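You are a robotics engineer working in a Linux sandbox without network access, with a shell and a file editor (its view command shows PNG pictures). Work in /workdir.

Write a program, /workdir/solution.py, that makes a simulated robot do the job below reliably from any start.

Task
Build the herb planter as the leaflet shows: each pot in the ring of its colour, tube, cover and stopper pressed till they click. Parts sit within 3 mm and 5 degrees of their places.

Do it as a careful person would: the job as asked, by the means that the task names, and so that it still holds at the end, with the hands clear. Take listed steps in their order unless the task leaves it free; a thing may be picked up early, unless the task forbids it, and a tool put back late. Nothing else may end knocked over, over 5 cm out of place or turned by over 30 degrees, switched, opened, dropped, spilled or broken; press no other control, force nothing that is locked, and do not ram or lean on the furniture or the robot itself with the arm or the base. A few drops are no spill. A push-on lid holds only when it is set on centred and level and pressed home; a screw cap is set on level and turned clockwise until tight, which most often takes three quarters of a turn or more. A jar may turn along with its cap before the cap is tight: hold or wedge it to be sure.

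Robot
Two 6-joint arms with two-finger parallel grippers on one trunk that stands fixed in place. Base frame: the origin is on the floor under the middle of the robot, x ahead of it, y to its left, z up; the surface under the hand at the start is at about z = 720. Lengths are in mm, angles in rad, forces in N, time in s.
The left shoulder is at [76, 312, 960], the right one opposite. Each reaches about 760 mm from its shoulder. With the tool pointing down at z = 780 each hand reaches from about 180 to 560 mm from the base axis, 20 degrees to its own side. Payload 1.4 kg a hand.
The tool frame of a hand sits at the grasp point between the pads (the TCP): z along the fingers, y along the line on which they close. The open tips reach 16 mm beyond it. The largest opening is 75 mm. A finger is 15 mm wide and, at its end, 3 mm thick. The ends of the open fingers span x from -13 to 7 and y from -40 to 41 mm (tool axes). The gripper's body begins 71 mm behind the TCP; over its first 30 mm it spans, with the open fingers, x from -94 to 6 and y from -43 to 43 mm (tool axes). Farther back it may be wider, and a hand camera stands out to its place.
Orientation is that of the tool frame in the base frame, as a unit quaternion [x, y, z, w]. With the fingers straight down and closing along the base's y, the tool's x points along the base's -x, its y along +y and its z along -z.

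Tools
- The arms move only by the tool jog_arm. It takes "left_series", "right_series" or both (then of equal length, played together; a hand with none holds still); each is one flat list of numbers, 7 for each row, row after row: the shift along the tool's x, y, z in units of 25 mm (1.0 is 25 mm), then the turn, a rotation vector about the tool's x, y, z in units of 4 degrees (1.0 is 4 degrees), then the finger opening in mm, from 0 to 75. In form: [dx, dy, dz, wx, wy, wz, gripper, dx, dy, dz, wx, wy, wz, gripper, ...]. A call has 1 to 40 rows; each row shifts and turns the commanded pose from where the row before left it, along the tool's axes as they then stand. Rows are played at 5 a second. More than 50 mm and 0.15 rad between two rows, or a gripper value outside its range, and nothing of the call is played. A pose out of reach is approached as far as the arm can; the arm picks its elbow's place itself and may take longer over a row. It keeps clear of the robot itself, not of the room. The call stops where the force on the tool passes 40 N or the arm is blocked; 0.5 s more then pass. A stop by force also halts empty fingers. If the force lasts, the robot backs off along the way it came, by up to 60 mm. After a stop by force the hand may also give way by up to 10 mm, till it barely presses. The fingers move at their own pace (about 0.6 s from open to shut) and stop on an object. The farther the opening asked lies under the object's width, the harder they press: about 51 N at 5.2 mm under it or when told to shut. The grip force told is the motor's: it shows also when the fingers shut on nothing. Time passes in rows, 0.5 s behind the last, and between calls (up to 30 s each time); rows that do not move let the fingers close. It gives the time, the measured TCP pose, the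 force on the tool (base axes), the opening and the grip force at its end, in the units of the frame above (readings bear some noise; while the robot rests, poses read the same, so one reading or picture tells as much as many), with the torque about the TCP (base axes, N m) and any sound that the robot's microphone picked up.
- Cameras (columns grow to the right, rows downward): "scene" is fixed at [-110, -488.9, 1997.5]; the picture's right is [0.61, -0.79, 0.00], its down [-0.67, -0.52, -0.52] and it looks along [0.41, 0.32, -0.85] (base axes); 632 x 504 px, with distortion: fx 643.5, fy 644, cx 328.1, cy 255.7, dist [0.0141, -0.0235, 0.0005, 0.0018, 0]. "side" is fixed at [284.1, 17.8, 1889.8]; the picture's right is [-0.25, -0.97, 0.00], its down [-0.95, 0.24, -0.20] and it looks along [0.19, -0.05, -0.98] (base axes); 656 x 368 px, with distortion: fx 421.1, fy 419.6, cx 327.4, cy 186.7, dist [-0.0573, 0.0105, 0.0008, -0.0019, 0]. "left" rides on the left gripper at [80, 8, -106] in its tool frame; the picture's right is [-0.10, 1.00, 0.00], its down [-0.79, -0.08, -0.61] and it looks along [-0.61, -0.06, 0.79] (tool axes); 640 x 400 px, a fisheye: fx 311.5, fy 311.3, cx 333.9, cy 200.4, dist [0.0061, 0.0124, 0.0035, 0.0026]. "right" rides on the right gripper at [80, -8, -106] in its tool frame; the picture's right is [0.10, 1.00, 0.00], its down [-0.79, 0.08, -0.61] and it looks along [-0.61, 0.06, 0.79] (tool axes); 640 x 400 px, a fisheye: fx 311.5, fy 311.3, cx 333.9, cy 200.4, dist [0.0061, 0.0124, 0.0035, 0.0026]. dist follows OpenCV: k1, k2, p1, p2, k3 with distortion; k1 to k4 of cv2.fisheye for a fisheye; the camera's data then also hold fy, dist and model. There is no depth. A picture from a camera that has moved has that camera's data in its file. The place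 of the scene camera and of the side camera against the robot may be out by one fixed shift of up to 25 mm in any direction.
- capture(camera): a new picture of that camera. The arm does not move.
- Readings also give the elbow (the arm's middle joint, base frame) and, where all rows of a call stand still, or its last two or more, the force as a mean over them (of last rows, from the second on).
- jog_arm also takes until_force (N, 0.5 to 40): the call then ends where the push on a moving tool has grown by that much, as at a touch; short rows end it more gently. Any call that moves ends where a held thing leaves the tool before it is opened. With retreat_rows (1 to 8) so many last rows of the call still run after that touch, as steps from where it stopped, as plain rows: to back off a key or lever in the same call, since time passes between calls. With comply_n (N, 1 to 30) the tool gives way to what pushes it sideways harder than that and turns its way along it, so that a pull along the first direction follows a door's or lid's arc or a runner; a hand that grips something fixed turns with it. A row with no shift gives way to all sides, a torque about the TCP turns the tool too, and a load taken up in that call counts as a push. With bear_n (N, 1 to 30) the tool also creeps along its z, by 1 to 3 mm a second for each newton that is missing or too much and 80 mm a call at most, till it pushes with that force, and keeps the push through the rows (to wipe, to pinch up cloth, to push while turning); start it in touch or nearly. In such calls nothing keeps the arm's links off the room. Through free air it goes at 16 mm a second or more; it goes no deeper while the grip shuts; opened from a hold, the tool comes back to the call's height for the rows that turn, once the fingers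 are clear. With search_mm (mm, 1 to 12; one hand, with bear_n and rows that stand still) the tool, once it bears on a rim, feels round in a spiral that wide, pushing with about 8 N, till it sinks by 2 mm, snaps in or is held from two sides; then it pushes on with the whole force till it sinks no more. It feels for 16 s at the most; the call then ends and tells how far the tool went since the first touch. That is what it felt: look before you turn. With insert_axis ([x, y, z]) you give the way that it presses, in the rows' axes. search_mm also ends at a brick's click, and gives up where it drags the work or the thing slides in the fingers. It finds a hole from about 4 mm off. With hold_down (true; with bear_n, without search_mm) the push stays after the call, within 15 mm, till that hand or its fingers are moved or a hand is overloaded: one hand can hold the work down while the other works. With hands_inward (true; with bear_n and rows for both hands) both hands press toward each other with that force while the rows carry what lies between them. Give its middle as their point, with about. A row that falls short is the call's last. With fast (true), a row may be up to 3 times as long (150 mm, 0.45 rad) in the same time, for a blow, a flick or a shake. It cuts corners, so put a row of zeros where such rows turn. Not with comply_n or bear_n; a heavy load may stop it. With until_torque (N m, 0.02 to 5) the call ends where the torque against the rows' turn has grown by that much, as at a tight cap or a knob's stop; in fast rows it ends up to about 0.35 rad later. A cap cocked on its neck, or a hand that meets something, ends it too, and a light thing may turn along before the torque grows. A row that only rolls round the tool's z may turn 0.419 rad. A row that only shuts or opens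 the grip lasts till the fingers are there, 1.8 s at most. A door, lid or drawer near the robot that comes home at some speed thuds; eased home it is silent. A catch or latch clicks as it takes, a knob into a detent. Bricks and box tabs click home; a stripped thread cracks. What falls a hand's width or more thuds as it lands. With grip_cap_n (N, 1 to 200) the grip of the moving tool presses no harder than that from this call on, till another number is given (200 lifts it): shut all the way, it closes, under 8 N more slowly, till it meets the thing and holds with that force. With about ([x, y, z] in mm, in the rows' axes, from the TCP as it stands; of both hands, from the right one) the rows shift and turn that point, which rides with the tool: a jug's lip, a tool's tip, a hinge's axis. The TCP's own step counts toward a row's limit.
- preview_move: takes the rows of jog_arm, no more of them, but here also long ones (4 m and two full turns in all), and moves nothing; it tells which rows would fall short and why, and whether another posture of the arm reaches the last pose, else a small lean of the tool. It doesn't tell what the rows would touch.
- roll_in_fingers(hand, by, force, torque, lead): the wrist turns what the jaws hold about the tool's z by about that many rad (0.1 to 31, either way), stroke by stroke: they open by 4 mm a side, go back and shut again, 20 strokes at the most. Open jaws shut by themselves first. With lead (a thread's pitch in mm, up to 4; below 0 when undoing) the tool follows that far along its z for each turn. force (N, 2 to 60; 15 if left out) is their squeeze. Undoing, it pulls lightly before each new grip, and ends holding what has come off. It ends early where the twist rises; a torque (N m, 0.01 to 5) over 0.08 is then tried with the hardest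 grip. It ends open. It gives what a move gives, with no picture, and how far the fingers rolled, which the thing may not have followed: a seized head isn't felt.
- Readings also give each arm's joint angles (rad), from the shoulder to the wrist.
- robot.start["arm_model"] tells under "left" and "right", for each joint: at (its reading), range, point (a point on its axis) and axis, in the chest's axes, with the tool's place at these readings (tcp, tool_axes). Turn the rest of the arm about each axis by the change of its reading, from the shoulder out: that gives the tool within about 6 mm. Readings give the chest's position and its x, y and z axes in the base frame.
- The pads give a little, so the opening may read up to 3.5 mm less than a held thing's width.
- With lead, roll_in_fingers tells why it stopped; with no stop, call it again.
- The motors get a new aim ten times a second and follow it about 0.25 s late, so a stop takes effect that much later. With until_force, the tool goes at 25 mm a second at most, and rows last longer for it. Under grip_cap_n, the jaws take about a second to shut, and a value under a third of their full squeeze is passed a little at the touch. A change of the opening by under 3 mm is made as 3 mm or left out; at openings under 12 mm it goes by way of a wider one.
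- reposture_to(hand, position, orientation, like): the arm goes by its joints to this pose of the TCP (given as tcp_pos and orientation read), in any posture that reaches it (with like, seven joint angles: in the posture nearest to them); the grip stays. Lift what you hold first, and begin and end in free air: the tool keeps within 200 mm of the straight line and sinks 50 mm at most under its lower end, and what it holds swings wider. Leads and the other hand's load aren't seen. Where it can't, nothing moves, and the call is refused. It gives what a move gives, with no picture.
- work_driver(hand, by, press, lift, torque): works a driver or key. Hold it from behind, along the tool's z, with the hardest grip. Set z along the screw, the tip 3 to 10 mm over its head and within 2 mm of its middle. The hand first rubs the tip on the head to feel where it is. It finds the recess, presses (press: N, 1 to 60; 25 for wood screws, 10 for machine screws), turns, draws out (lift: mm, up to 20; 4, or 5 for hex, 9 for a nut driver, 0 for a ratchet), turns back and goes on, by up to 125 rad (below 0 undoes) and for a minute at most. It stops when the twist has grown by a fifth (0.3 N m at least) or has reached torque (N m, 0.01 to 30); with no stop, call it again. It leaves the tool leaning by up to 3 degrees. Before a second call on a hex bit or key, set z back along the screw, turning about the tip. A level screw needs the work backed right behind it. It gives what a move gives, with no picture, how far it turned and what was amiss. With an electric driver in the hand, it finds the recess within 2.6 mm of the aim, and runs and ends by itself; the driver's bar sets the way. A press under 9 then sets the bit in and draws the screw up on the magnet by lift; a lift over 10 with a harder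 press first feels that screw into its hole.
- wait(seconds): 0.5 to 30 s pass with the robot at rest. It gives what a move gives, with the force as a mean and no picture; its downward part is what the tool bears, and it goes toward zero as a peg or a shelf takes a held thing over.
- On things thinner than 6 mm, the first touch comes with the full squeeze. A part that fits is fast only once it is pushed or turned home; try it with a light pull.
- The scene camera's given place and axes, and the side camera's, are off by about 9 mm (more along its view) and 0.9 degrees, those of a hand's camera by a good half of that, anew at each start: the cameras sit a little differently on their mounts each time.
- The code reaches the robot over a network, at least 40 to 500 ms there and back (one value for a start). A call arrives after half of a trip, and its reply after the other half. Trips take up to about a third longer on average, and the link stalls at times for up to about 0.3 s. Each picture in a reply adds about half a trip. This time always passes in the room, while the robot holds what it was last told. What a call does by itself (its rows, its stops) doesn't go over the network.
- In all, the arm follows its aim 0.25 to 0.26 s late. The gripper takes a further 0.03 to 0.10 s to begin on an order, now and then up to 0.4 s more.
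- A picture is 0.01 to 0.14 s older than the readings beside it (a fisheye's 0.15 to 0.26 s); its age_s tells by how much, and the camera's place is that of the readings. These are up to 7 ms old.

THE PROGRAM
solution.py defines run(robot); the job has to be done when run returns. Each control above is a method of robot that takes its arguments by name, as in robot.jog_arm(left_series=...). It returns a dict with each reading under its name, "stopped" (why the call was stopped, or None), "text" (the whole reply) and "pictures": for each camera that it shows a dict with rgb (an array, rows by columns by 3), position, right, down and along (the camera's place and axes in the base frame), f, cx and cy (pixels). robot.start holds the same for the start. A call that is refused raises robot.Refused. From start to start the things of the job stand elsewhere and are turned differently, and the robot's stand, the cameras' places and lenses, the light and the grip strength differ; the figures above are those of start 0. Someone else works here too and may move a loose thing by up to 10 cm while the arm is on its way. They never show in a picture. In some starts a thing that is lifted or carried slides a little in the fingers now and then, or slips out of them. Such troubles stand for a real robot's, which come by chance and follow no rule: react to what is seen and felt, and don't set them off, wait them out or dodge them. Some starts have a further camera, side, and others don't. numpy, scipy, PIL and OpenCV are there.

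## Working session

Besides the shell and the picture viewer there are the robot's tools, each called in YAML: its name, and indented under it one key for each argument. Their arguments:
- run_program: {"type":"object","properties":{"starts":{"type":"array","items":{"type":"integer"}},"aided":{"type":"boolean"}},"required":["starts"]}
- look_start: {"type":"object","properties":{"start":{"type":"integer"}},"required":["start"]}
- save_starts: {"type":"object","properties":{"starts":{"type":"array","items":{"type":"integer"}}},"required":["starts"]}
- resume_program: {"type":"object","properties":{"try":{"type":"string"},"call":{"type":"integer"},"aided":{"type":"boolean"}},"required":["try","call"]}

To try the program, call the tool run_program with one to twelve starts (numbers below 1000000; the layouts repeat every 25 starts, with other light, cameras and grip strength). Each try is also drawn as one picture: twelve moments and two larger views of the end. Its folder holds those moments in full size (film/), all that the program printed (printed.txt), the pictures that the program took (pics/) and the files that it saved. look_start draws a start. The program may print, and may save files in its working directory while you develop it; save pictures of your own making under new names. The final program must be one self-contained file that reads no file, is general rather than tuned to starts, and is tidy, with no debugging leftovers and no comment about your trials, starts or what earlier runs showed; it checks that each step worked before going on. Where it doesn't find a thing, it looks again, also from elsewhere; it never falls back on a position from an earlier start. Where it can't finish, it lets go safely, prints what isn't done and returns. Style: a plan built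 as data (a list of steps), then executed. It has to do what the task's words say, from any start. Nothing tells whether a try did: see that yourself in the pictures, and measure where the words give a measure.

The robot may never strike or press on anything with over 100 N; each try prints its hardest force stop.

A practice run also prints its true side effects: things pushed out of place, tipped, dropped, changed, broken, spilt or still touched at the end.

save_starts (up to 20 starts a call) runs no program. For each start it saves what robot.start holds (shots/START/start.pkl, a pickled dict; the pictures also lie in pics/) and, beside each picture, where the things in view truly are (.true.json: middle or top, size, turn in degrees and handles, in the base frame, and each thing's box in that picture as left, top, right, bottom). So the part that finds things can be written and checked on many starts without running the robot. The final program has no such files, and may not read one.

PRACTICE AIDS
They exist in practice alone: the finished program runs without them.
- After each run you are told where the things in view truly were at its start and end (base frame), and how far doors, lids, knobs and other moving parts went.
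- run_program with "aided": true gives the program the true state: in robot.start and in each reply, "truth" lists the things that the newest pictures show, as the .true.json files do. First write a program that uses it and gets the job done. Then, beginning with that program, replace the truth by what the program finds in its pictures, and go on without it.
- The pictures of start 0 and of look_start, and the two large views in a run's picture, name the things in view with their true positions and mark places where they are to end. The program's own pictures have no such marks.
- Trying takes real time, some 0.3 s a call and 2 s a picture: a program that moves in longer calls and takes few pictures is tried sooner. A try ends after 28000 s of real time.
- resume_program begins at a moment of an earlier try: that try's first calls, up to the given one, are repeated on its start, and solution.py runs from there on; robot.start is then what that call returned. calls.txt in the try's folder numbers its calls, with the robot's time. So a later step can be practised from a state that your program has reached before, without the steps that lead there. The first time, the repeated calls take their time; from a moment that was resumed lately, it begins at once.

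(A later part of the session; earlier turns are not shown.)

```bash
cd /workdir && sed -n 290,560p src/p8*; cat src/p9*
```

```text
        """Pick a part up, or else make room for that.  Only where nothing else helps may the fingers brush past a thing."""
        usable = {arm: self.usable(arm, body) for arm in self.arms}
        choice = self.best_pick(body, usable)
        beside = [other for other in self.scene.known() if other.rolls and other is not body
                  and self.planner.gaps(other.local[None], other.shape.points, [(body.shape, self.scene.where(body))], False)[0] < 25]
        if choice is None and any(self.best_pick(body, usable, [other]) and self.stand_aside(other) for other in beside):
            return
        choice = choice or self.any_pick(body, 1) or self.any_pick(body, -3) or self.any_pick(body, -3, beside)
        if choice is None:
            raise Trouble(f"there is no way to grip the {body.name}")
        trace("fetch", body.name, choice.arm.name, choice.rating, choice.grasp.opening - choice.grasp.width, choice.tool[:3].T.ravel())
        self.pick_up(body, choice)

    # ---- putting the parts in

    def over_seat(self, body, height, like=None):
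        """The tool's pose that holds a part at a height over its seat."""
        seat = self.seat(body)
        if body.round:
            seat = spun_like(seat, self.scene.where(body) if like is None else like)
        return seat @ shift(z=height) @ inv(body.local)

    def watch(self, body, lookers):
        """Look at a held part and its host with some cameras."""
        host = self.scene[PARTS[body.name].host]
        self.scene.strain(lookers[0])
        self.check_hold(lookers[0], body, host)
        for arm in lookers[1:]:
            self.observe(arm, body, host)
        base = self.scene["planter" if body.name == "deck" else "deck"]
        if base.misses > 1 and (body.round or self.misfit(body).up > DECK_LIP + 4):
            raise Trouble(f"the {base.name} is not where it was")

    def touch_in(self, arm, body, lookers):
        """Get a round part started in its seat by light touches, correcting the aim by sight after each miss."""
        part, driver = PARTS[body.name], self.driver
        outward = unit((arm.tool[:3, 3] - link_frames(arm.side, arm.joints)[0][:3, 3]) * [1, 1, 0])
        bias = 0.0
        for attempt in range(12):
            spiral = 0.3 * max(0, attempt - 3) * rot(Z * 2.4 * attempt) @ X
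            aim = pose(bias * outward + spiral) @ self.over_seat(body, part.entry)
            tip = body.local[:3, 3]
            driver.settle(arm, shift(z=HOVER) @ aim, -Z, tip, 0.8 if part.tight else 1.5, joints=SIDEWAYS_JOINTS)
            driver.plunge(arm, aim, HOVER + 4, 5)
            before = (inv(self.seat(body)) @ self.scene.where(body))[:3, 3] - Z * part.entry
            self.watch(body, lookers)
            trace("peck", body.name, attempt, "bias %.1f" % bias, before, (inv(self.seat(body)) @ self.scene.where(body))[:3, 3] - Z * part.entry,
                  "%.1f" % (self.misfit(body).angle / DEG), driver.reply[arm.name + "_force"])
            drift = (self.scene.where(body)[:3, 3] - apply(aim, tip)) @ outward
            if body.locked or self.misfit(body).aside < (2.3 if part.tight else 6) + 2.5 * ramp(self.depth(body), 1, 2.5):
                driver.push(arm, self.over_seat(body, part.entry - 11))
                self.watch(body, lookers)
                trace("  further", np.array(self.misfit(body)) / [1, 1, DEG] - [0, part.entry, 0], driver.reply[arm.name + "_force"])
                if self.depth(body) > 4.5 or body.locked:
                    return
            bias = np.clip(bias - 0.5 * (drift + bias), -4, 4)
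            self.lift(arm, HOVER)
            if not self.seatings(arm, body):
                raise Trouble(f"the {body.name} has turned in the fingers")
        raise Trouble(f"the {body.name} does not go in")

    def slide_in(self, arm, body, lookers):
        """Dip one corner of the deck into the planter, slide it against the walls and let the other corners down."""
        tips, driver, planter = PARTS[body.name].tips, self.driver, self.scene["planter"]
        for corner in tips[[3, 1, 3, 2, 1, 0]]:
            toward = np.sign(corner) * [1, 1, 0]
            dip = pose(corner) @ pose(R=rot(np.cross(Z, 0.5 * DECK_LIP * toward / np.abs(corner)))) @ pose(-corner)
            inside, against, level = (self.seat(body) @ pose(mm * toward + Z * z) @ tilt @ inv(body.local)
                                      for mm, z, tilt in ((-7, 0, dip), (8, 0, dip), (8, -5, np.eye(4))))
            driver.settle(arm, shift(z=HOVER) @ inside, -Z, apply(body.local, tips), 1.5, joints=SIDEWAYS_JOINTS)
            driver.plunge(arm, inside, HOVER + 4, 0)
            trace("dipped", (apply(inv(self.seat(body)) @ self.scene.where(body), tips) - tips).ravel())
            driver.straight(arm, inside, against, speed=5)
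            driver.straight(arm, against, level, speed=5)
            driver.rest()
            flat = levelled(self.scene.where(body), self.seat(body)[2, 3] - 3)
            driver.push(arm, flat @ inv(body.local), -7 * Z, apply(body.local, 20 * Y))
            self.scene.loosen(planter, planter.freedom(4))
            self.watch(body, lookers)
            trace("level", (apply(inv(self.seat(body)) @ self.scene.where(body), tips) - tips).ravel(), driver.reply[arm.name + "_force"])
            if abs(self.misfit(body).up) < 4.5:
                driver.push(arm, flat @ inv(body.local))
                return
            driver.straight(arm, arm.tool, self.over_seat(body, DECK_LIP + HOVER))
            self.watch(body, lookers)
        raise Trouble(f"the {body.name} does not go in")

    def drive_home(self, arm, body):
        """Lower a part that has entered its seat, pushing harder where it stops short, till it rests, clicks or slides."""
        part, driver = PARTS[body.name], self.driver
        force, height = 0, self.misfit(body).up
        with suppress(Trouble):
            while not body.locked and height > -6 and force <= (GRIPPED_FORCE if part.clicks and height < 8 else GUIDING_FORCE):
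                driver.push(arm, self.over_seat(body, max(height - 16, part.spare - 4)), -force * Z, body.local[:3, 3])
                last, height = height, self.misfit(body).up
                trace("home", body.name, force, np.array(self.misfit(body)) / [1, 1, DEG], driver.reply[arm.name + "_force"])
                if not part.clicks and height < part.spare + 2:
                    break
                force += 6 * (height > last - 2.5)
            if force:
                driver.push(arm, self.over_seat(body, height + 0.15 * force - 2))

    def press_home(self, body):
        """Press on a part that stands in its seat with the fingertips till it clicks."""
        scene, driver, part = self.scene, self.driver, PARTS[body.name]
        choices = [choice for arm in self.arms for choice in self.choices(arm, body, scene.where(body), PRESSES[body.name], [backed_off(55)])]
        if not choices:
            raise Trouble(f"there is no way to press the {body.name}")
        choice = max(choices, key=lambda choice: choice.rating)
        arm, driver.pressed = choice.arm, body
        self.park(self.other(arm))
        self.approach(body, choice)
        above = arm.tool
        try:
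            driver.set_grip(arm, 0)
            for force in itertools.takewhile(lambda _: not body.locked, PRESS_FORCES):
                driver.push(arm, shift(z=-4 - max(0, self.misfit(body).up)) @ above, -force * Z, PAD)
                trace("press", body.name, force, apply(inv(self.seat(body)) @ arm.tool, PAD), driver.reply[arm.name + "_force"])
        finally:
            driver.relax(arm)
            driver.set_grip(arm, choice.grasp.opening)
            driver.straight(arm, arm.tool, above @ shift(z=-50))
            if body.locked:
                scene.put(body, scene[part.host], spun_like(part.seat, body.local), spread(0.3, 0.3))
        if not body.locked:
            raise Trouble(f"the {body.name} does not click")

    def bring_watcher(self, arm, body):
        """Bring an arm's camera to where it sees the way of a part into its seat; False if there is no such place."""
        part = PARTS[body.name]
        holder = [self.over_seat(body, part.entry + height) for height in (-12, 25)]
        if body.round:
            point = apply(self.seat(body), Z * part.entry)
        else:
            point = max(apply(self.seat(body), box((-126, 126), (0,), (-20,))), key=lambda end: arm.side * end[1])
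        return self.view(arm, body, point, 210, [body.parent.tool], holder, slant=25)

    def insert(self, arm, body, planned):
        part, helper = PARTS[body.name], self.other(arm)
        self.park(helper)
        self.move(arm, self.over_seat(body, part.entry + 30, planned @ body.local))
        self.watch(body, [arm])
        lookers = [arm] + [helper] * (part.tight and self.bring_watcher(helper, body))
        trace("lookers", len(lookers))
        self.driver.straight(arm, arm.tool, self.over_seat(body, part.entry + HOVER))
        self.watch(body, lookers)
        if not self.seatings(arm, body):
            raise Trouble(f"the {body.name} has slid in the fingers")
        self.driver.pressed = body if part.clicks else None
        if body.round:
            self.touch_in(arm, body, lookers)
            if part.entry > 15:
                self.park(helper)
                lookers = [arm]
            self.drive_home(arm, body)
        else:
            self.slide_in(arm, body, lookers)
        self.watch(body, lookers)
        self.leave_in_seat(arm, body)
        for looker in lookers:
            self.observe(looker, body, self.scene[part.host])
        trace("released", body.name, np.array(self.misfit(body)) / [1, 1, DEG])

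    def leave_in_seat(self, arm, body):
        scene, part = self.scene, PARTS[body.name]
        trace("before release", body.name, np.array(self.misfit(body)) / [1, 1, DEG])
        scene.attach(body, scene[part.host], (1.5, 1.5, 1.5 + part.spare), 60 / body.shape.radius)
        if body.locked or body.round and not part.clicks and self.misfit(body).up < part.spare + 4:
            scene.put(body, scene[part.host], spun_like(part.seat, body.local), spread(0.3, 0.3) if body.locked else spread(1.2, 1.5))
        self.release(arm, body)

    def join_deck_and_planter(self):
        """From now on the planter is followed by way of the deck, which shows better."""
        scene, deck, planter = self.scene, self.scene["deck"], self.scene["planter"]
        scene.attach(deck, None, 0, 0)
        scene.put(planter, deck, inv(PARTS["deck"].seat), spread(0.5, 0.2))
        planter.fixed, planter.misses, deck.floor = True, 0, TABLE + PLANTER_HEIGHT - DECK_LIP
        deck.top = deck.floor + DECK_THICKNESS
        scene.expect(deck, levelled(deck.local, deck.top), ORIGIN[0], (50, 50, 0.5), (0.2, 0.2, 20))

    def fit(self, name):
        """Bring a part to its seat from wherever it is now."""
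        body, base = self.scene[name], self.scene["planter" if name == "deck" else "deck"]
        for _ in range(8):
            if base.misses and body.parent is not base:
                self.locate(base)
            if body.parent in self.arms:
                arm = body.parent
                choices = self.seatings(arm, body)
                if body.misses > 1:
                    self.put_down(arm)
                elif choices:
                    self.insert(arm, body, choices[0].tool)
                elif not (body.round and self.hand_over(body, self.usable(self.other(arm), body))):
                    self.put_down(arm)
            elif not self.sits(body):
                self.locate(body)
                if PARTS[name].clicks and self.depth(body) > PARTS[name].entry - 6:
                    self.press_home(body)
                elif not self.sits(body):
                    self.fetch(body)
            else:
                if name == "deck":
                    self.join_deck_and_planter()
                return
        raise Trouble(f"the {name} does not come to sit")

    def check_deck(self):
        """Measure anew whether the deck lies down in the planter, and lay it in again if it doesn't."""
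        scene, deck, planter = self.scene, self.scene["deck"], self.scene["planter"]
        if planter.fixed:
            scene.loosen(deck, deck.doubt((1, 1, 4), (1.5, 1.5, 0.3)))
            self.locate(deck)
            trace("deck check", apply(scene.where(deck), PARTS["deck"].tips)[:, 2] - deck.floor, deck.misses)
            if apply(scene.where(deck), PARTS["deck"].tips)[:, 2].max() > deck.floor + 4.5:
                planter.fixed = False
                scene.lay(planter, levelled(scene.where(planter), TABLE), 5)
                self.locate(planter)
        self.fit("deck")

    def check_pots(self):
        for colour in RINGS:
            self.locate(self.scene[colour + " pot"])
            trace("pot check", colour, np.array(self.misfit(self.scene[colour + " pot"])) / [1, 1, DEG])
            self.fit(colour + " pot")

    def recover(self):
        """After trouble: note what has fallen out of a hand, and bring the hands into free air."""
        driver = self.driver
        driver.rest()
        for arm in list(self.grasps):
            body = next(iter(self.planner.carried(arm)), None)
            if body is None:
                self.release(arm, None, (12,))
            elif body.locked:
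                self.leave_in_seat(arm, body)
            elif not self.holds(arm):
                self.note_loss(arm, body)
        arms = sorted(self.arms, key=lambda arm: arm in self.grasps)
        for arm in arms:
            with suppress(Trouble):
                if arm in self.grasps:
                    self.lift(arm, max(45, 25 + self.depth(self.planner.carried(arm)[0])))
                elif self.planner.room(arm.tool[None], arm.opening, self.planner.obstacles(arm, [self.other(arm)]), 30.0)[0] < 25:
                    driver.straight(arm, arm.tool, arm.tool @ shift(z=-45))
        for arm in arms:
            with suppress(Trouble):
                if self.planner.spacing(arm.tool[None], self.other(arm).tool)[0] < 220:
                    self.park(arm)

    def clear_away(self):
        """Put down whatever is still held and take the hands out of the way."""
        for arm in list(self.grasps):
            self.put_down(arm)
        for arm in self.arms:
            self.park(arm)


# ------------------------------------------------------------------------------------------------- the plan

Step = namedtuple("Step", "title action arguments")
ATTEMPTS = 8
PLAN = [
    Step("find the things", Job.survey, ()),
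    Step("draw the planter near", Job.draw_planter, ()),
    Step("lay the deck into the planter", Job.fit, ("deck",)),
    Step("press the stopper in", Job.fit, ("stopper",)),
    Step("press the tube in", Job.fit, ("tube",)),
    Step("stand the float in the tube", Job.fit, ("float",)),
    Step("check that the deck lies flat", Job.check_deck, ()),
    Step("press the cover on", Job.fit, ("cover",)),
    Step("set the orange pot in its ring", Job.fit, ("orange pot",)),
    Step("set the purple pot in its ring", Job.fit, ("purple pot",)),
    Step("set the yellow pot in its ring", Job.fit, ("yellow pot",)),
    Step("check that the deck still lies flat", Job.check_deck, ()),
    Step("check that the pots still sit", Job.check_pots, ()),
]
LAST_STEP = Step("take the hands away", Job.clear_away, ())


def carry_out(job, step):
    """Do a step, trying again after trouble; tells whether it got done."""
    for attempt in range(ATTEMPTS):
        try:
            if attempt:
                job.recover()
            step.action(job, *step.arguments)
            trace("DONE", step.title)
            return True
        except Exception as trouble:
            trace("TROUBLE", step.title, trouble, "" if isinstance(trouble, Trouble) else _tb.format_exc())
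            print(f"{step.title}: {trouble}")
    return False


def run(robot):
    job, steps = Job(robot), list(PLAN)
    while steps and carry_out(job, steps[0]):
        steps.pop(0)
    if not carry_out(job, LAST_STEP):
        steps.append(LAST_STEP)
    print("Not done: " + "; ".join(step.title for step in steps) if steps else "The planter is built.")
```

```bash
cd /workdir && cat src/p5*; cat src/p2*
```

```text
# ------------------------------------------------------------------------------------------ moving the arms

STIFFNESS = np.array([80.0, 80.0, 80.0, 10.0, 10.0, 10.0]) * 1000
FRICTION_LAG = np.array([0.33, 1.25, 0.85, 0.8, 0.62, 0.6]) * DEG
ALL_JOINTS, SIDEWAYS_JOINTS = np.ones(6, bool), np.array([1, 0, 0, 0, 1, 1], bool)


class Trouble(Exception):
    """A step did not go as planned; it may be tried again."""


class Driver:
    """Commands the arms joint by joint, through the robot's rows of tool steps, and keeps the scene's readings."""

    def __init__(self, robot, scene):
        self.robot, self.scene = robot, scene
        self.reply, self.resting = None, True
        self.pressed = None  # the body that a click would come from
        self.balks = {"the other arm": 0, "the robot's body": 0}  # how often the robot has found an arm too near these
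        self.leads = {arm: np.array([FRICTION_LAG, -FRICTION_LAG]) for arm in scene.arms}
        self.read(robot.start)
        for arm in scene.arms:
            arm.command, arm.grip = arm.joints, float(np.clip(arm.opening, 0, 75))

    def read(self, reply):
        self.reply = reply
        for what in self.balks:
            self.balks[what] += "meet " + what in reply.get("text", "")
        if self.pressed and any(sound in str(reply.get("heard")) for sound in ("snap", "click")):
            self.pressed.locked = True
        if reply.get("heard") or reply.get("stopped"):
            trace("heard/stopped", reply.get("heard"), reply.get("stopped"))
        self.restore()

    def restore(self):
        for arm in self.scene.arms:
            self.scene.follow(arm, joints_from_reading(arm.side, self.reply[arm.name + "_joint angles"]))
            arm.opening = float(self.reply[arm.name + "_gripper_width"])

    def rest(self):
        """Wait till the arms have come to a stand."""
        for _ in range(0 if self.resting else 3):
            before = np.array([arm.joints for arm in self.scene.arms])
            self.read(self.robot.wait(seconds=0.6))
            if np.abs(before - [arm.joints for arm in self.scene.arms]).max() < 0.3 * DEG:
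                break
        self.resting = True

    def look(self, arm):
        self.restore()
        self.rest()
        return Picture(self.robot.capture(camera=arm.name)["pictures"][arm.name], arm)

    def send(self, arm, aims, speed=36.0, **options):
        """Command a sequence of joint angles, each in as few rows as the speed (mm a row) allows."""
        path, self.resting = [arm.command], False
        for aim in aims:
            aim, start = np.clip(aim, JOINT_LOW + 0.02, JOINT_HIGH - 0.02), path[-1]
            for count in itertools.count(1):
                points = [start + (aim - start) * i / count for i in range(count + 1)]
                poses = [forward(arm.side, q) for q in points]
                steps = np.array([untwist(inv(a) @ b) for a, b in zip(poses, poses[1:])])
                if max(norm(steps[:, :3]).max() / speed, norm(steps[:, 3:]).max() / min(0.14, speed / 200)) <= 1:
                    break
            path += points[1:]
        for first in range(0, len(path) - 1, 40):
            poses = [forward(arm.side, q) for q in path[first:first + 41]]
            rows = [np.r_[untwist(inv(a) @ b) / np.repeat([25, 4 * DEG], 3), arm.grip] for a, b in zip(poses, poses[1:])]
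            self.read(self.robot.jog_arm(**{arm.name + "_series": np.ravel(rows).tolist()}, **options))
            arm.command = path[min(first + 40, len(path) - 1)]
            if self.reply["stopped"] or "out of reach" in self.reply["text"]:
                self.resume(arm)
                return False
        return True

    def must_send(self, arm, aims, speed=36.0):
        if not self.send(arm, aims, speed):
            raise Trouble(f"the {arm.name} arm was stopped on its way")

    def resume(self, arm):
        """After a call that ended early, command the arm to stay where it is."""
        reply, name = self.reply, arm.name
        try:
            self.read(self.robot.reposture_to(hand=name, position=list(reply[name + "_tcp_pos"]),
                                              orientation=list(reply[name + "_orientation"]),
                                              like=[float(a) for a in reading_from_joints(arm.side, arm.joints)]))
        except self.robot.Refused:
            pass
        arm.command = joints_from_reading(arm.side, reply[name + "_joint angles"])

    def lead(self, arm, motion):
        """The angles by which commands must lie ahead of joints that move in the given directions."""
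        forth, back = self.leads[arm]
        return (forth + back) / 2 + (forth - back) / 2 * np.clip(motion / (0.15 * DEG), -1, 1)

    def travel(self, arm, aims, speed=36.0, pause=0):
        """Pass through joint readings, leading each joint by the angle that its friction holds it back."""
        commands = [aim + self.lead(arm, aim - last) for last, aim in zip([arm.joints, *aims], aims)]
        self.must_send(arm, commands + commands[-1:] * pause, speed)

    def straight(self, arm, start, end, speed=12.0):
        """Move the tool along a line."""
        step = untwist(inv(start) @ end)
        count = int(max(norm(step[:3]) / speed, norm(step[3:]) * 200 / speed)) + 1
        aims = arm.reading_for(np.array([start @ twist(step * (i + 1) / count) for i in range(count)]))
        aims = aims[joint_margin(aims) > 0]
        if len(aims):
            self.travel(arm, list(aims), speed + 15, pause=1)

    def settle(self, arm, target, way, points, tolerance, tries=4, joints=ALL_JOINTS):
        """Bring points of the tool to their places by short run-ups from one side, learning each joint's lead."""
        goal = arm.reading_for(target)
        run_up = goal - arm.reading_for(pose(-8 * way) @ target)
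        if np.isnan(run_up).any():
            raise Trouble(f"the {arm.name} arm cannot reach")
        sign = np.where(run_up >= -0.05 * DEG, 1, -1)
        run_up = sign * np.clip(np.abs(run_up), 0.7 * DEG, 3 * DEG)
        moving, side = ALL_JOINTS, ((sign < 0) * 1, np.arange(6))
        for _ in range(tries):
            back, lead = goal - run_up + self.lead(arm, -sign), self.lead(arm, sign)
            aims = [back, back, goal - run_up / 2 + lead, goal + lead, goal + lead]
            self.must_send(arm, [np.where(moving, aim, arm.command) for aim in aims])
            self.rest()
            error = goal - arm.joints
            lead = lead + 0.55 * np.clip(error, -DEG, DEG) * moving
            self.leads[arm][side] = np.clip(lead, sign * FRICTION_LAG - 1.2 * DEG, sign * FRICTION_LAG + 1.2 * DEG)
            miss = apply(target, points) - apply(forward(arm.side, goal - error * joints + arm.correction), points)
            trace("settle", arm.name, np.degrees(error), miss.ravel()[:3])
            if norm(miss - 0.5 * np.multiply.outer(miss @ way, way)).max() < tolerance and np.abs(error * joints).max() < 0.8 * DEG:
                break
            moving = joints & (np.abs(error) > np.array([0.06, 0.13, 0.15, 0.15, 0.12, 0.2]) * DEG)

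    def plunge(self, arm, target, above, below):
        """Come straight down through a pose in one smooth move.  The sideways joints stay as they were lined up."""
        aims = arm.reading_for(np.array([shift(z=z) @ target for z in np.linspace(above, -below, int(above + below) // 6)]))
        if np.isnan(aims).any():
            raise Trouble(f"the {arm.name} arm cannot reach")
        motion = aims[-1] - aims[0]
        commands = [aims[0] + self.lead(arm, -motion)] * 2 + [aim + self.lead(arm, motion) for aim in [*aims, aims[-1]]]
        self.must_send(arm, [np.where(SIDEWAYS_JOINTS, arm.command, command) for command in commands])
        self.rest()

    def push(self, arm, target, force=(0, 0, 0), point=(0, 0, 0)):
        """Command a pose plus the joint deflections that give a force (base axes) at a point of the tool."""
        wrench = np.r_[force, np.cross(apply(arm.tool, point), force)]
        aim = arm.reading_for(target) + joint_twists(arm.side, arm.joints).T @ wrench / STIFFNESS
        if np.isnan(aim).any():
            raise Trouble(f"the {arm.name} arm cannot reach")
        self.travel(arm, [aim], speed=8, pause=1)
        self.rest()

    def relax(self, arm):
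        """Let the arm stay where it is without pushing or pulling."""
        self.send(arm, [arm.joints + self.lead(arm, 0)], speed=12)

    def set_grip(self, arm, opening, force=200.0):
        arm.grip = float(np.clip(opening, 0, 75))
        self.send(arm, [arm.command] * (7 if force < 200 else 4), grip_cap_n=force)


# ------------------------------------------------------------------------------------------------- shapes

# Hue, its half width (degrees), saturation range and brightness range (relative to the gripper's grey).
COLOURS = {
    "teal": (164, 24, 0.07, 9, 0.1, 99), "blue": (137, 16, 0.33, 9, 0.3, 99), "purple": (70, 34, 0.18, 9, 0.2, 99),
    "orange": (-32, 18, 0.42, 9, 0.2, 99), "yellow": (-80, 18, 0.45, 9, 0.2, 99), "wood": (-53, 28, 0.12, 1.1, 0.3, 99),
    "red": (3, 20, 0.40, 9, 0.2, 99), "slate": (125, 80, 0.04, 0.42, 0.2, 2.2), "white": (0, 360, -1, 0.26, 1.7, 99),
    "grey": (0, 360, -1, 0.40, 0.1, 1.9),
}
COLOUR_INDEX = {name: i for i, name in enumerate(COLOURS)}
COLOUR_TABLE = np.array(list(COLOURS.values()), np.float32)
SHADED_TABLE = COLOUR_TABLE * np.array([1, 1.3, 0.6, 1.2, 0.4, 1], np.float32)

# Columns of an edge table: point, tangent, direction away from the coloured side, normals of the two faces
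# that meet there (the same one twice for a mark on a face), colour indices of these faces.
POINT, TANGENT, OUT, FACE, OTHER, COLOUR, OTHER_COLOUR = (*(slice(i, i + 3) for i in range(0, 15, 3)), 15, 16)


def edge_table(points, tangent, out, face, other, *colours):
    table = np.empty((len(points), 17))
    for column, value in zip((POINT, TANGENT, OUT, FACE, OTHER), (points, tangent, out, face, other)):
        table[:, column] = value
    table[:, COLOUR:] = [COLOUR_INDEX[colour] for colour in colours]
    return table


def along(a, b, step):
    a, b = np.asarray(a, float), np.asarray(b, float)
    n = max(1, int(norm(b - a) / step))
    return a + (np.arange(n)[:, None] + 0.5) / n * (b - a)


def straight_edge(a, b, face, other, colour, step, out=None):
    out = unit(np.add(face, other)) if out is None else out
    return edge_table(along(a, b, step), unit(np.subtract(b, a)), out, face, other, colour)


def round_edge(centre, radius, out, face, other, colour, step, other_colour=None):
    """Circle about z; the three directions are given as (radial, axial)."""
    a = np.linspace(0, 2 * np.pi, max(12, int(2 * np.pi * radius / step)), endpoint=False)
    radial = np.stack([np.cos(a), np.sin(a), 0 * a], 1)
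    directions = [radial * r + Z * z for r, z in (out, face, other)]
    return edge_table(centre + radius * radial, np.cross(Z, radial), *directions, colour, other_colour or colour)


def box(*ranges):
    return np.array(list(itertools.product(*ranges)), float)


def box_edges(xs, ys, zs, colour, step):
    corners = box(xs, ys, zs)
    edges = []
    for a, b in itertools.combinations(corners, 2):
        if np.count_nonzero(a != b) == 1:
            faces = np.diag(np.sign(a - corners.mean(0)))[a == b]
            edges.append(straight_edge(a, b, *faces, colour, step))
    return edges


def frustum(z0, r0, z1, r1, sides=16):
    a = np.linspace(0, 2 * np.pi, sides, endpoint=False)
    return np.vstack([np.stack([r * np.cos(a), r * np.sin(a), z + 0 * a], 1) for z, r in ((z0, r0), (z1, r1))])


class Shape:
    """A union of convex pieces, with the edges that a camera can see on it.

    The key (colour, point, radius) is a patch by which to spot it.  Each rest (pose, yaws) is a way in which it
    can stand or lie on the plane z = 0, with the turns about the vertical that look different.  A stubby shape has
    much the same outline either way up, so its shading counts too.
    """

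    stubby = topples = False

    def __init__(self, pieces, edges=(), key=None, rests=()):
        self.key, self.rests = key, rests
        self.edges = np.vstack(edges) if len(edges) else np.empty((0, 17))
        self.pieces = pieces
        self.corners = np.vstack(pieces)
        self.centre = (self.corners.min(0) + self.corners.max(0)) / 2
        self.radius = norm(self.corners - self.centre).max()
        planes = [np.unique(ConvexHull(piece).equations.round(5), axis=0) for piece in pieces]
        self.planes = np.array([np.resize(p, (max(map(len, planes)), 4)) for p in planes])

    def surface(self, step):
        """Points on the surface, about a step apart."""
        points = [self.corners]
        for piece in self.pieces:
            for a, b, c in piece[ConvexHull(piece).simplices]:
                n = int(max(norm(b - a), norm(c - a), norm(c - b)) / step * 1.5) + 1
                points.append([a + (b - a) * i / n + (c - a) * j / n for i in range(n + 1) for j in range(n + 1 - i)])
        points = np.vstack(points)
        return points[np.unique(np.round(points / step), axis=0, return_index=True)[1]]

    @cached_property
    def points(self):
        return self.surface(max(6, self.radius / 9))

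    @cached_property
    def padded(self):
        twin = copy.copy(self)
        twin.planes = self.planes - [0, 0, 0, 2.5]
        return twin

    def distance(self, points):
        heights = points @ self.planes[..., :3].reshape(-1, 3).T + self.planes[..., 3].ravel()
        return heights.reshape(*points.shape[:-1], *self.planes.shape[:2]).max(-1).min(-1)

    def crossings(self, eye, points, grow=0.0):
        """Fractions of the way from the eye to each point at which the ray passes each face inward and enters each piece."""
        normals = self.planes[..., :3]
        rate = ((points - eye) @ normals.reshape(-1, 3).T).reshape(len(points), *normals.shape[:2]) + 1e-9
        t = (grow - normals @ eye - self.planes[..., 3]) / rate
        faces = np.where(rate < 0, t, 0)
        enter, leave = faces.max(-1), np.where(rate > 0, t, np.inf).min(-1)
        return faces, np.where(enter < leave, enter, np.inf)

    def first_hit(self, eye, points, grow=0.0):
        return self.crossings(eye, points, grow)[1].min(-1)

    def normals_seen(self, eye, points):
        faces, pieces = self.crossings(eye, points)
        piece = pieces.argmin(-1)
        return self.planes[piece, faces[np.arange(len(points)), piece].argmax(-1), :3] * np.isfinite(pieces).any(-1)[:, None]

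    def outline(self, eye):
        view = unit(eye - self.edges[:, POINT])
        a, b = (np.sum(view * self.edges[:, column], 1) for column in (FACE, OTHER))
        shown = np.where(a == b, a > 0.17, a * b < 0)
        edges = self.edges[shown]
        edges[:, COLOUR] = np.where(a[shown] > 0, edges[:, COLOUR], edges[:, OTHER_COLOUR])
        return edges

    def unhidden_outline(self, eye):
        edges = self.outline(eye)
        hit = self.first_hit(eye, edges[:, POINT] + edges[:, OUT])
        mark = np.all(edges[:, FACE] == edges[:, OTHER], 1)
        return edges[np.where(mark, hit > 0.97, np.isinf(hit))]


class Lathe(Shape):
    """A round part: a profile of (height, radius, colour of the stretch above) about z."""

    def __init__(self, profile, key, extra_pieces=(), extra_edges=(), step=2.0, stands_on_top=False):
        self.height = profile[-1][0]
        self.stubby, self.topples = self.height < 2 * max(r for _, r, _ in profile), self.height > 6 * profile[0][1]
        ring = np.array([(0, 0)] + [(r, z) for z, r, _ in profile] + [(0, self.height)], float)
        normals = unit(np.diff(ring, axis=0)[:, ::-1] * [1, -1])
        pieces, edges, walls = list(extra_pieces), list(extra_edges), []
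        for i, (z, r, tint) in enumerate(profile):
            below, above = normals[i], normals[i + 1]
            bend = below[0] * above[1] - below[1] * above[0]
            if bend > 0.1:
                edges.append(round_edge(Z * z, r, unit(below + above), below, above, profile[max(0, i - 1)][2], step, tint))
            if i + 1 < len(profile) and profile[i + 1][0] > z:
                z1, r1, _ = profile[i + 1]
                pieces.append(frustum(z, r, z1, r1))
                if z1 - z > 2.5:
                    walls += [(*p, *above, COLOUR_INDEX[tint]) for p in along((r, z), (r1, z1), step)]
        self.walls = np.array(walls * 2)
        self.sides = np.repeat([1, -1], len(walls))
        rests = [(np.eye(4), [0.0])] + [(shift(z=self.height) @ turn(Y, np.pi), [0.0])] * stands_on_top
        hull = ConvexHull(ring)
        for ends, (nr, nz, offset) in zip(hull.simplices, hull.equations):
            if nr > 0.5 and np.ptp(ring[ends, 1]) > 0.4 * self.height:
                rests.append((shift(z=-offset) @ turn(Y, np.arctan2(nr, -nz)), np.arange(0, 360, 10) * DEG))
        super().__init__(pieces, edges, key, rests)

    def outline(self, eye):
        r, z, nr, nz, colour = self.walls.T
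        cosine = (r - nz * (eye[2] - z) / nr) / (norm(eye[:2]) + 1e-6)
        a = np.arctan2(eye[1], eye[0]) + self.sides * np.arccos(np.clip(cosine, -1, 1))
        c, s = np.cos(a), np.sin(a)
        n = np.stack([nr * c, nr * s, nz], 1)
        walls = np.column_stack([r * c, r * s, z, -nz * c, -nz * s, nr, n, n, -n, colour, colour])
        return np.vstack([super().outline(eye), walls[np.abs(cosine) < 0.98]])


DECK_THICKNESS, DECK_LIP = 16.0, 8.0
PLANTER_HEIGHT = 70.0
RINGS = {"orange": (-48, -16), "purple": (19, -16), "yellow": (86, -16)}
TUBE_HOLE, STOPPER_HOLE = (-100, 22), (-100, -28)
FLOAT_HOLDER = (10, 80, 10)


def deck_shape():
    edges = []
    for colour, (x, y) in RINGS.items():
        edges.append(round_edge((x, y, 0), 31, (1, 0), (0, 1), (0, 1), colour, 5))
        edges.append(round_edge((x, y, 0), 23.5, (-1, 0), (0, 1), (0, 1), colour, 5))
    for (x, y), radius in ((TUBE_HOLE, 13.3), (STOPPER_HOLE, 10.3)):
        edges.append(round_edge((x, y, 0), radius, (-1, 0), (0, 1), (0, 1), "wood", 3))
    corners = np.array([(-125, -58, 0), (125, -58, 0), (125, 58, 0), (-125, 58, 0)], float)
    for a, b in zip(corners, np.roll(corners, -1, 0)):
        out = np.cross(unit(b - a), Z)
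        edges.append(straight_edge(a, b, Z, out, "wood", 7))
    plate, rail = box((-125, 125), (-58, 58), (DECK_LIP - DECK_THICKNESS, 0)), box((-78, 120), (40, 54), (0, 26.5))
    lip = box((-118, 118), (-51, 51), (-DECK_THICKNESS, 0))
    return Shape([plate, rail, lip], edges, ("purple", (*RINGS["purple"], 0), 31),
                 [(shift(z=DECK_THICKNESS), np.arange(0, 360, 4) * DEG)])


def planter_shape():
    xs, ys, zs = (-125, 125), (-58, 58), (0, PLANTER_HEIGHT)
    walls = [box(xs, (s * 52, s * 58), zs) for s in (1, -1)] + [box((s * 119, s * 125), ys, zs) for s in (1, -1)]
    return Shape(walls + [box(xs, ys, (0, 3))], box_edges(xs, ys, zs, "teal", 6), ("teal", (0, 0, 50), 50),
                 [(np.eye(4), np.arange(-178, 2, 4) * DEG)])


def board_shape():
    size = (-135, 135), (-160, 160), (0, 10)
    return Shape([box(*size)], box_edges(*size, "slate", 10), ("slate", (0, 0, 10), 130),
                 [(np.eye(4), np.arange(-132, -45, 3) * DEG)])


def pot_shape(colour):
    profile = [(0, 19, colour), (42, 23, colour), (42, 27, colour), (60.3, 27, colour)]
    plant = [frustum(60, 12, 76, 22, 8), frustum(76, 22, 94, 16, 8)]
    soil = round_edge(Z * 60.3, 23.9, (-1, 0), (0, 1), (0, 1), colour, 4)
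    return Lathe(profile, (colour, (0, 0, 30), 22), plant, [soil], step=3)


def tube_shape():
    profile = [(0, 11), (2.2, 13), (60, 13), (60, 16), (75, 16), (75, 13), (85, 13), (86, 12)]
    return Lathe([(z, r, "white") for z, r in profile], ("white", (0, 0, 43), 13))


def cover_shape():
    profile = [(0, 16.6, "white"), (0.4, 17, "blue"), (10.5, 17, "white"), (45, 17, "white"), (49, 14, "white")]
    band = round_edge(Z * 10.5, 17, (0, 1), (1, 0), (1, 0), "blue", 2)
    return Lathe(profile, ("blue", (0, 0, 6), 16), extra_edges=[band], stands_on_top=True)


def stopper_shape():
    profile = [(0, 8.7), (1.3, 10), (9.3, 10), (9.3, 13.5), (21, 13.5), (23, 11)]
    return Lathe([(z, r, "blue") for z, r in profile], ("blue", (0, 0, 14), 11), stands_on_top=True)


def float_shape():
    cork = [(0, 7.7, "wood"), (0.8, 8.5, "wood"), (35.3, 8.5, "wood"), (38, 6, "wood")]
    profile = cork + [(38, 3, "red"), (84, 3, "red"), (84, 7, "red"), (96.5, 7, "red"), (98, 5.5, "red")]
    return Lathe(profile, ("red", (0, 0, 91), 7))


def cups_shape():
    """The two low holders that stand on the parts board, in its frame."""
    return Shape([frustum(0, 14, 10, 14) + FLOAT_HOLDER, frustum(0, 19.5, 18, 19.5) + (105, 99, 10)])


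def finger_pieces(side):
    """One finger, with the middle of its pad at the origin and its back toward side * y."""
    levels = [(16, -6, 5.2, 0, 2.7), (-13.5, -31, 7.3, 0.7, 6.4), (-43, -56, 8, 2.3, 18), (-57, -68, 8, 3, 18)]
    slabs = [box((x0, x1), (side * y0, side * y1), (z,)) for z, x0, x1, y0, y1 in levels]
    return [np.vstack(pair) for pair in zip(slabs, slabs[1:])]


def open_fingers_shape(opening):
    """The edges that a hand camera sees of its own open fingers."""
    outer = [(5.24, 2.74, 16.13), (7.24, 6.33, -13.49), (8.13, 17.83, -43.2)]
    inner = [(4.77, 0.11, 15.96), (-5.75, 0.07, 15.96), (-18.34, 0.0, 1.28), (-42.29, 1.39, -27.0)]
    edges = []
    for side in (1, -1):
        for line, out, step in ((outer, Y * side, 2.5), (inner, -Y * side, 2.5), ([inner[0], outer[0]], Z, 0.7)):
            line = (np.array(line) + Y * opening / 2) * [1, side, 1]
            edges += [straight_edge(a, b, X, -X, "grey", step, out)[1:-1] for a, b in zip(line, line[1:])]
    shape = Shape([box((-1, 1), (-1, 1), (-1, 1))], edges)
    shape.unhidden_outline = lambda eye: shape.edges
    return shape


FINGERS = {side: Shape(finger_pieces(side)) for side in (1, -1)}
PALM = Shape([box((-10, 9), (-43, 43), (-72, -50)), box((-94, -60), (-43, 43), (-72, -45)),
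              box((-94, 8), (-43, 43), (-82, -60)), apply(shift(-44), frustum(-200, 33, -80, 33, 8))])
CAMERA_MOUNT = Shape([box((64, 104), (-24, 24), (-136, -92)), box((-20, 80), (-20, 20), (-140, -112))])

FOREARM = Shape([np.vstack([box((-35, 35), (-38, 38), (-35, 35)), box((215, 275), (-35, 35), (30, 90))])])
WRIST = Shape([box((-35, 35), (-38, 38), (-105, 30))])
```

```bash
cd /workdir && ls runs | tail -12; cat rg.sh; grep -n "option\|meeting\|descent\|take miss\|gripped\|TROUBLE\|fetch" runs/029_start2/trace.txt | cut -c1-260 | sed -n 1,70p
```

```text
028_start21
028_start22
028_start24
028_start9
029_start11
029_start14
029_start16
029_start18
029_start2
029_start20
029_start22
029_start8
#!/bin/bash
# rg.sh RUN FROM TO [exclude-regex] [width]
awk -F'[][]' -v a=$2 -v b=$3 '$2>=a && $2<=b' /workdir/runs/$1/trace.txt | grep -v "\] chi\|candidate\|${4:-settle\|observe}" | sed 's/np.float64(\(-\?[0-9]*\.[0-9][0-9]\?\)[0-9e-]*)/\1/g; s/\(\.[0-9][0-9]\)[0-9]\+/\1/g; s/  */ /g' | cut -c1-${5:-170}
276:[67] take miss planter [ 0.85 -2.61  1.13] 0 room 20.0
284:[75] take miss planter [0.95 0.21 0.88] 0 room 20.0
285:[76] gripped 5.0 58.8
304:[98] fetch deck right 1.7859757140095556 18 [   0.03   -0.98   -0.2    -1.     -0.03    0.01   -0.01    0.2    -0.98  416.36 -290.29  768.23]
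323:[113] take miss deck [-0.64 -0.9  -0.44] 0 room 16.8
324:[114] gripped 12.5 58.3
424:[185] option left 1.31 [ 0.98  0.    0.21 -9.96  0.   11.35] None
425:[185] option left 0.9 [  1.    0.   -0.  -10.5   0.   13.5] None
426:[185] option left 0.07 [  0.98   0.     0.21 -12.4    0.    10.83] None
427:[185] option left -0.29 [  1.    0.   -0.  -13.    0.   13.5] None
428:[185] option left -1.65 [ 0.  -1.   0.   1.5 13.  11.5] 0.72
429:[185] fetch stopper left -5.928192062936349 8 [  0.02   1.    -0.     0.93  -0.02   0.36   0.36  -0.01  -0.93 605.7  173.92 741.79]
440:[203] descent [ 1.51 -8.82 13.72]
444:[204] take miss stopper [ 2.01 -8.47 14.  ] 22 room 2.9
446:[209] descent [0.8  1.64 0.36]
448:[210] TROUBLE press the stopper in the stopper is not between the fingers 
469:[222] option left 0.85 [ 0.81  0.    0.59 -7.61  0.    7.61] 2.22
470:[222] option left -1.09 [ 0.81  0.    0.59 -9.64  0.    6.15] 2.25
471:[222] option left -1.61 [  0.91   0.     0.41 -11.27   0.     8.34] 1.36
472:[222] fetch stopper left -1.9304848860729944 18 [ -0.84   0.08  -0.54   0.1    1.     0.     0.54  -0.05  -0.84 611.34 105.98 739.95]
478:[234] descent [-0.02 -1.33  0.93]
481:[235] take miss stopper [0.65 1.09 1.35] 22 room 0.0
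482:[236] gripped 25.4 58.1
486:[239] meeting 2.1430687439988363 [  -0.5     0.22   -0.84    0.87    0.13   -0.48    0.     -0.97   -0.26  350.   -110.    910.  ] [  -0.96    0.18    0.23    0.29    0.65    0.7    -0.02    0.74   -0.67  350.59 -131.87  916.92]
504:[255] descent [ 0.68 -0.69 14.51]
511:[256] take miss stopper [ 0.54  0.1  15.79] 22 room 2.6
515:[265] descent [ 0.41 -1.24 13.72]
522:[266] take miss stopper [ 1.32 -0.83 15.82] 22 room 2.6
524:[271] descent [ 0.99 -0.65 14.31]
531:[272] take miss stopper [ 1.3  -0.83 15.96] 22 room 2.6
532:[273] gripped 0.0 42.0
533:[274] TROUBLE press the stopper in the grip on the stopper failed 
534:[277] meeting 2.0361334167405714 [  -0.5     0.22   -0.84    0.87    0.13   -0.48    0.     -0.97   -0.26  350.   -110.    910.  ] [  -0.96    0.19    0.2     0.27    0.68    0.68   -0.01    0.71   -0.71  350.62 -132.23  917.55]
554:[299] descent [-1.23 -0.2  15.34]
561:[300] take miss stopper [ 0.31  0.18 16.47] 22 room 2.5
563:[305] descent [-1.27 -1.45 15.88]
570:[306] take miss stopper [-0.79 -0.75 17.28] 22 room 2.5
572:[311] descent [ 0.85  0.19 13.3 ]
579:[312] take miss stopper [ 1.96 -0.59 15.53] 22 room 2.5
580:[313] gripped 0.0 44.4
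581:[314] TROUBLE press the stopper in the grip on the stopper failed 
582:[317] meeting 1.994531197469273 [  -0.5     0.22   -0.84    0.87    0.13   -0.48    0.     -0.97   -0.26  350.   -110.    910.  ] [  -0.96    0.19    0.19    0.27    0.69    0.68   -0.      0.7    -0.71  350.48 -132.07  917.57]
600:[334] descent [ 0.8  -2.31 15.85]
607:[335] take miss stopper [ 1.01 -1.72 17.02] 22 room 2.5
609:[340] descent [ 1.68 -1.68 15.44]
616:[341] take miss stopper [ 1.67 -1.16 16.44] 22 room 2.5
619:[348] descent [ 0.89 -1.24 15.16]
626:[349] take miss stopper [ 1.96 -1.34 16.84] 22 room 2.5
627:[350] gripped 0.0 34.4
628:[351] TROUBLE press the stopper in the grip on the stopper failed 
629:[354] meeting 1.9036369824734123 [  -0.5     0.22   -0.84    0.87    0.13   -0.48    0.     -0.97   -0.26  350.   -110.    910.  ] [  -0.96    0.19    0.19    0.27    0.69    0.67   -0.      0.7    -0.72  350.3  -131.65  917.47]
647:[371] descent [ 0.38 -1.6  15.49]
654:[372] take miss stopper [ 0.29 -0.56 16.34] 22 room 2.5
656:[377] descent [-2.02 -0.14 16.68]
663:[378] take miss stopper [-1.69 -0.06 17.93] 22 room 2.5
665:[383] descent [ 1.01 -0.03 13.99]
672:[384] TROUBLE press the stopper in the stopper has moved 
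673:[386] meeting 1.9171559477694837 [  -0.5     0.22   -0.84    0.87    0.13   -0.48    0.     -0.97   -0.26  350.   -110.    910.  ] [  -0.96    0.19    0.19    0.27    0.69    0.68    0.      0.7    -0.71  350.17 -131.63  917.3 ]
691:[403] descent [ 0.83 -0.94 15.56]
698:[404] take miss stopper [ 1.32 -0.82 16.54] 22 room 2.4
701:[411] descent [ 0.81 -0.91 15.7 ]
708:[412] take miss stopper [ 1.63  0.   16.36] 22 room 2.4
711:[419] descent [-0.58 -0.27 15.92]
718:[420] take miss stopper [-0.06 -0.39 17.55] 22 room 2.4
719:[421] gripped 0.0 44.2
720:[422] TROUBLE press the stopper in the grip on the stopper failed 
721:[425] meeting 1.157592780132309 [  -0.5     0.22   -0.84    0.87    0.13   -0.48    0.     -0.97   -0.26  350.   -110.    910.  ] [  -0.96    0.2     0.18    0.27    0.69    0.68    0.01    0.7    -0.71  349.97 -131.46  917.16]
739:[443] descent [ 1.43 -2.55 15.45]
746:[444] take miss stopper [ 1.49 -0.81 15.86] 22 room 2.4
748:[449] descent [-1.45 -0.54 16.45]
```

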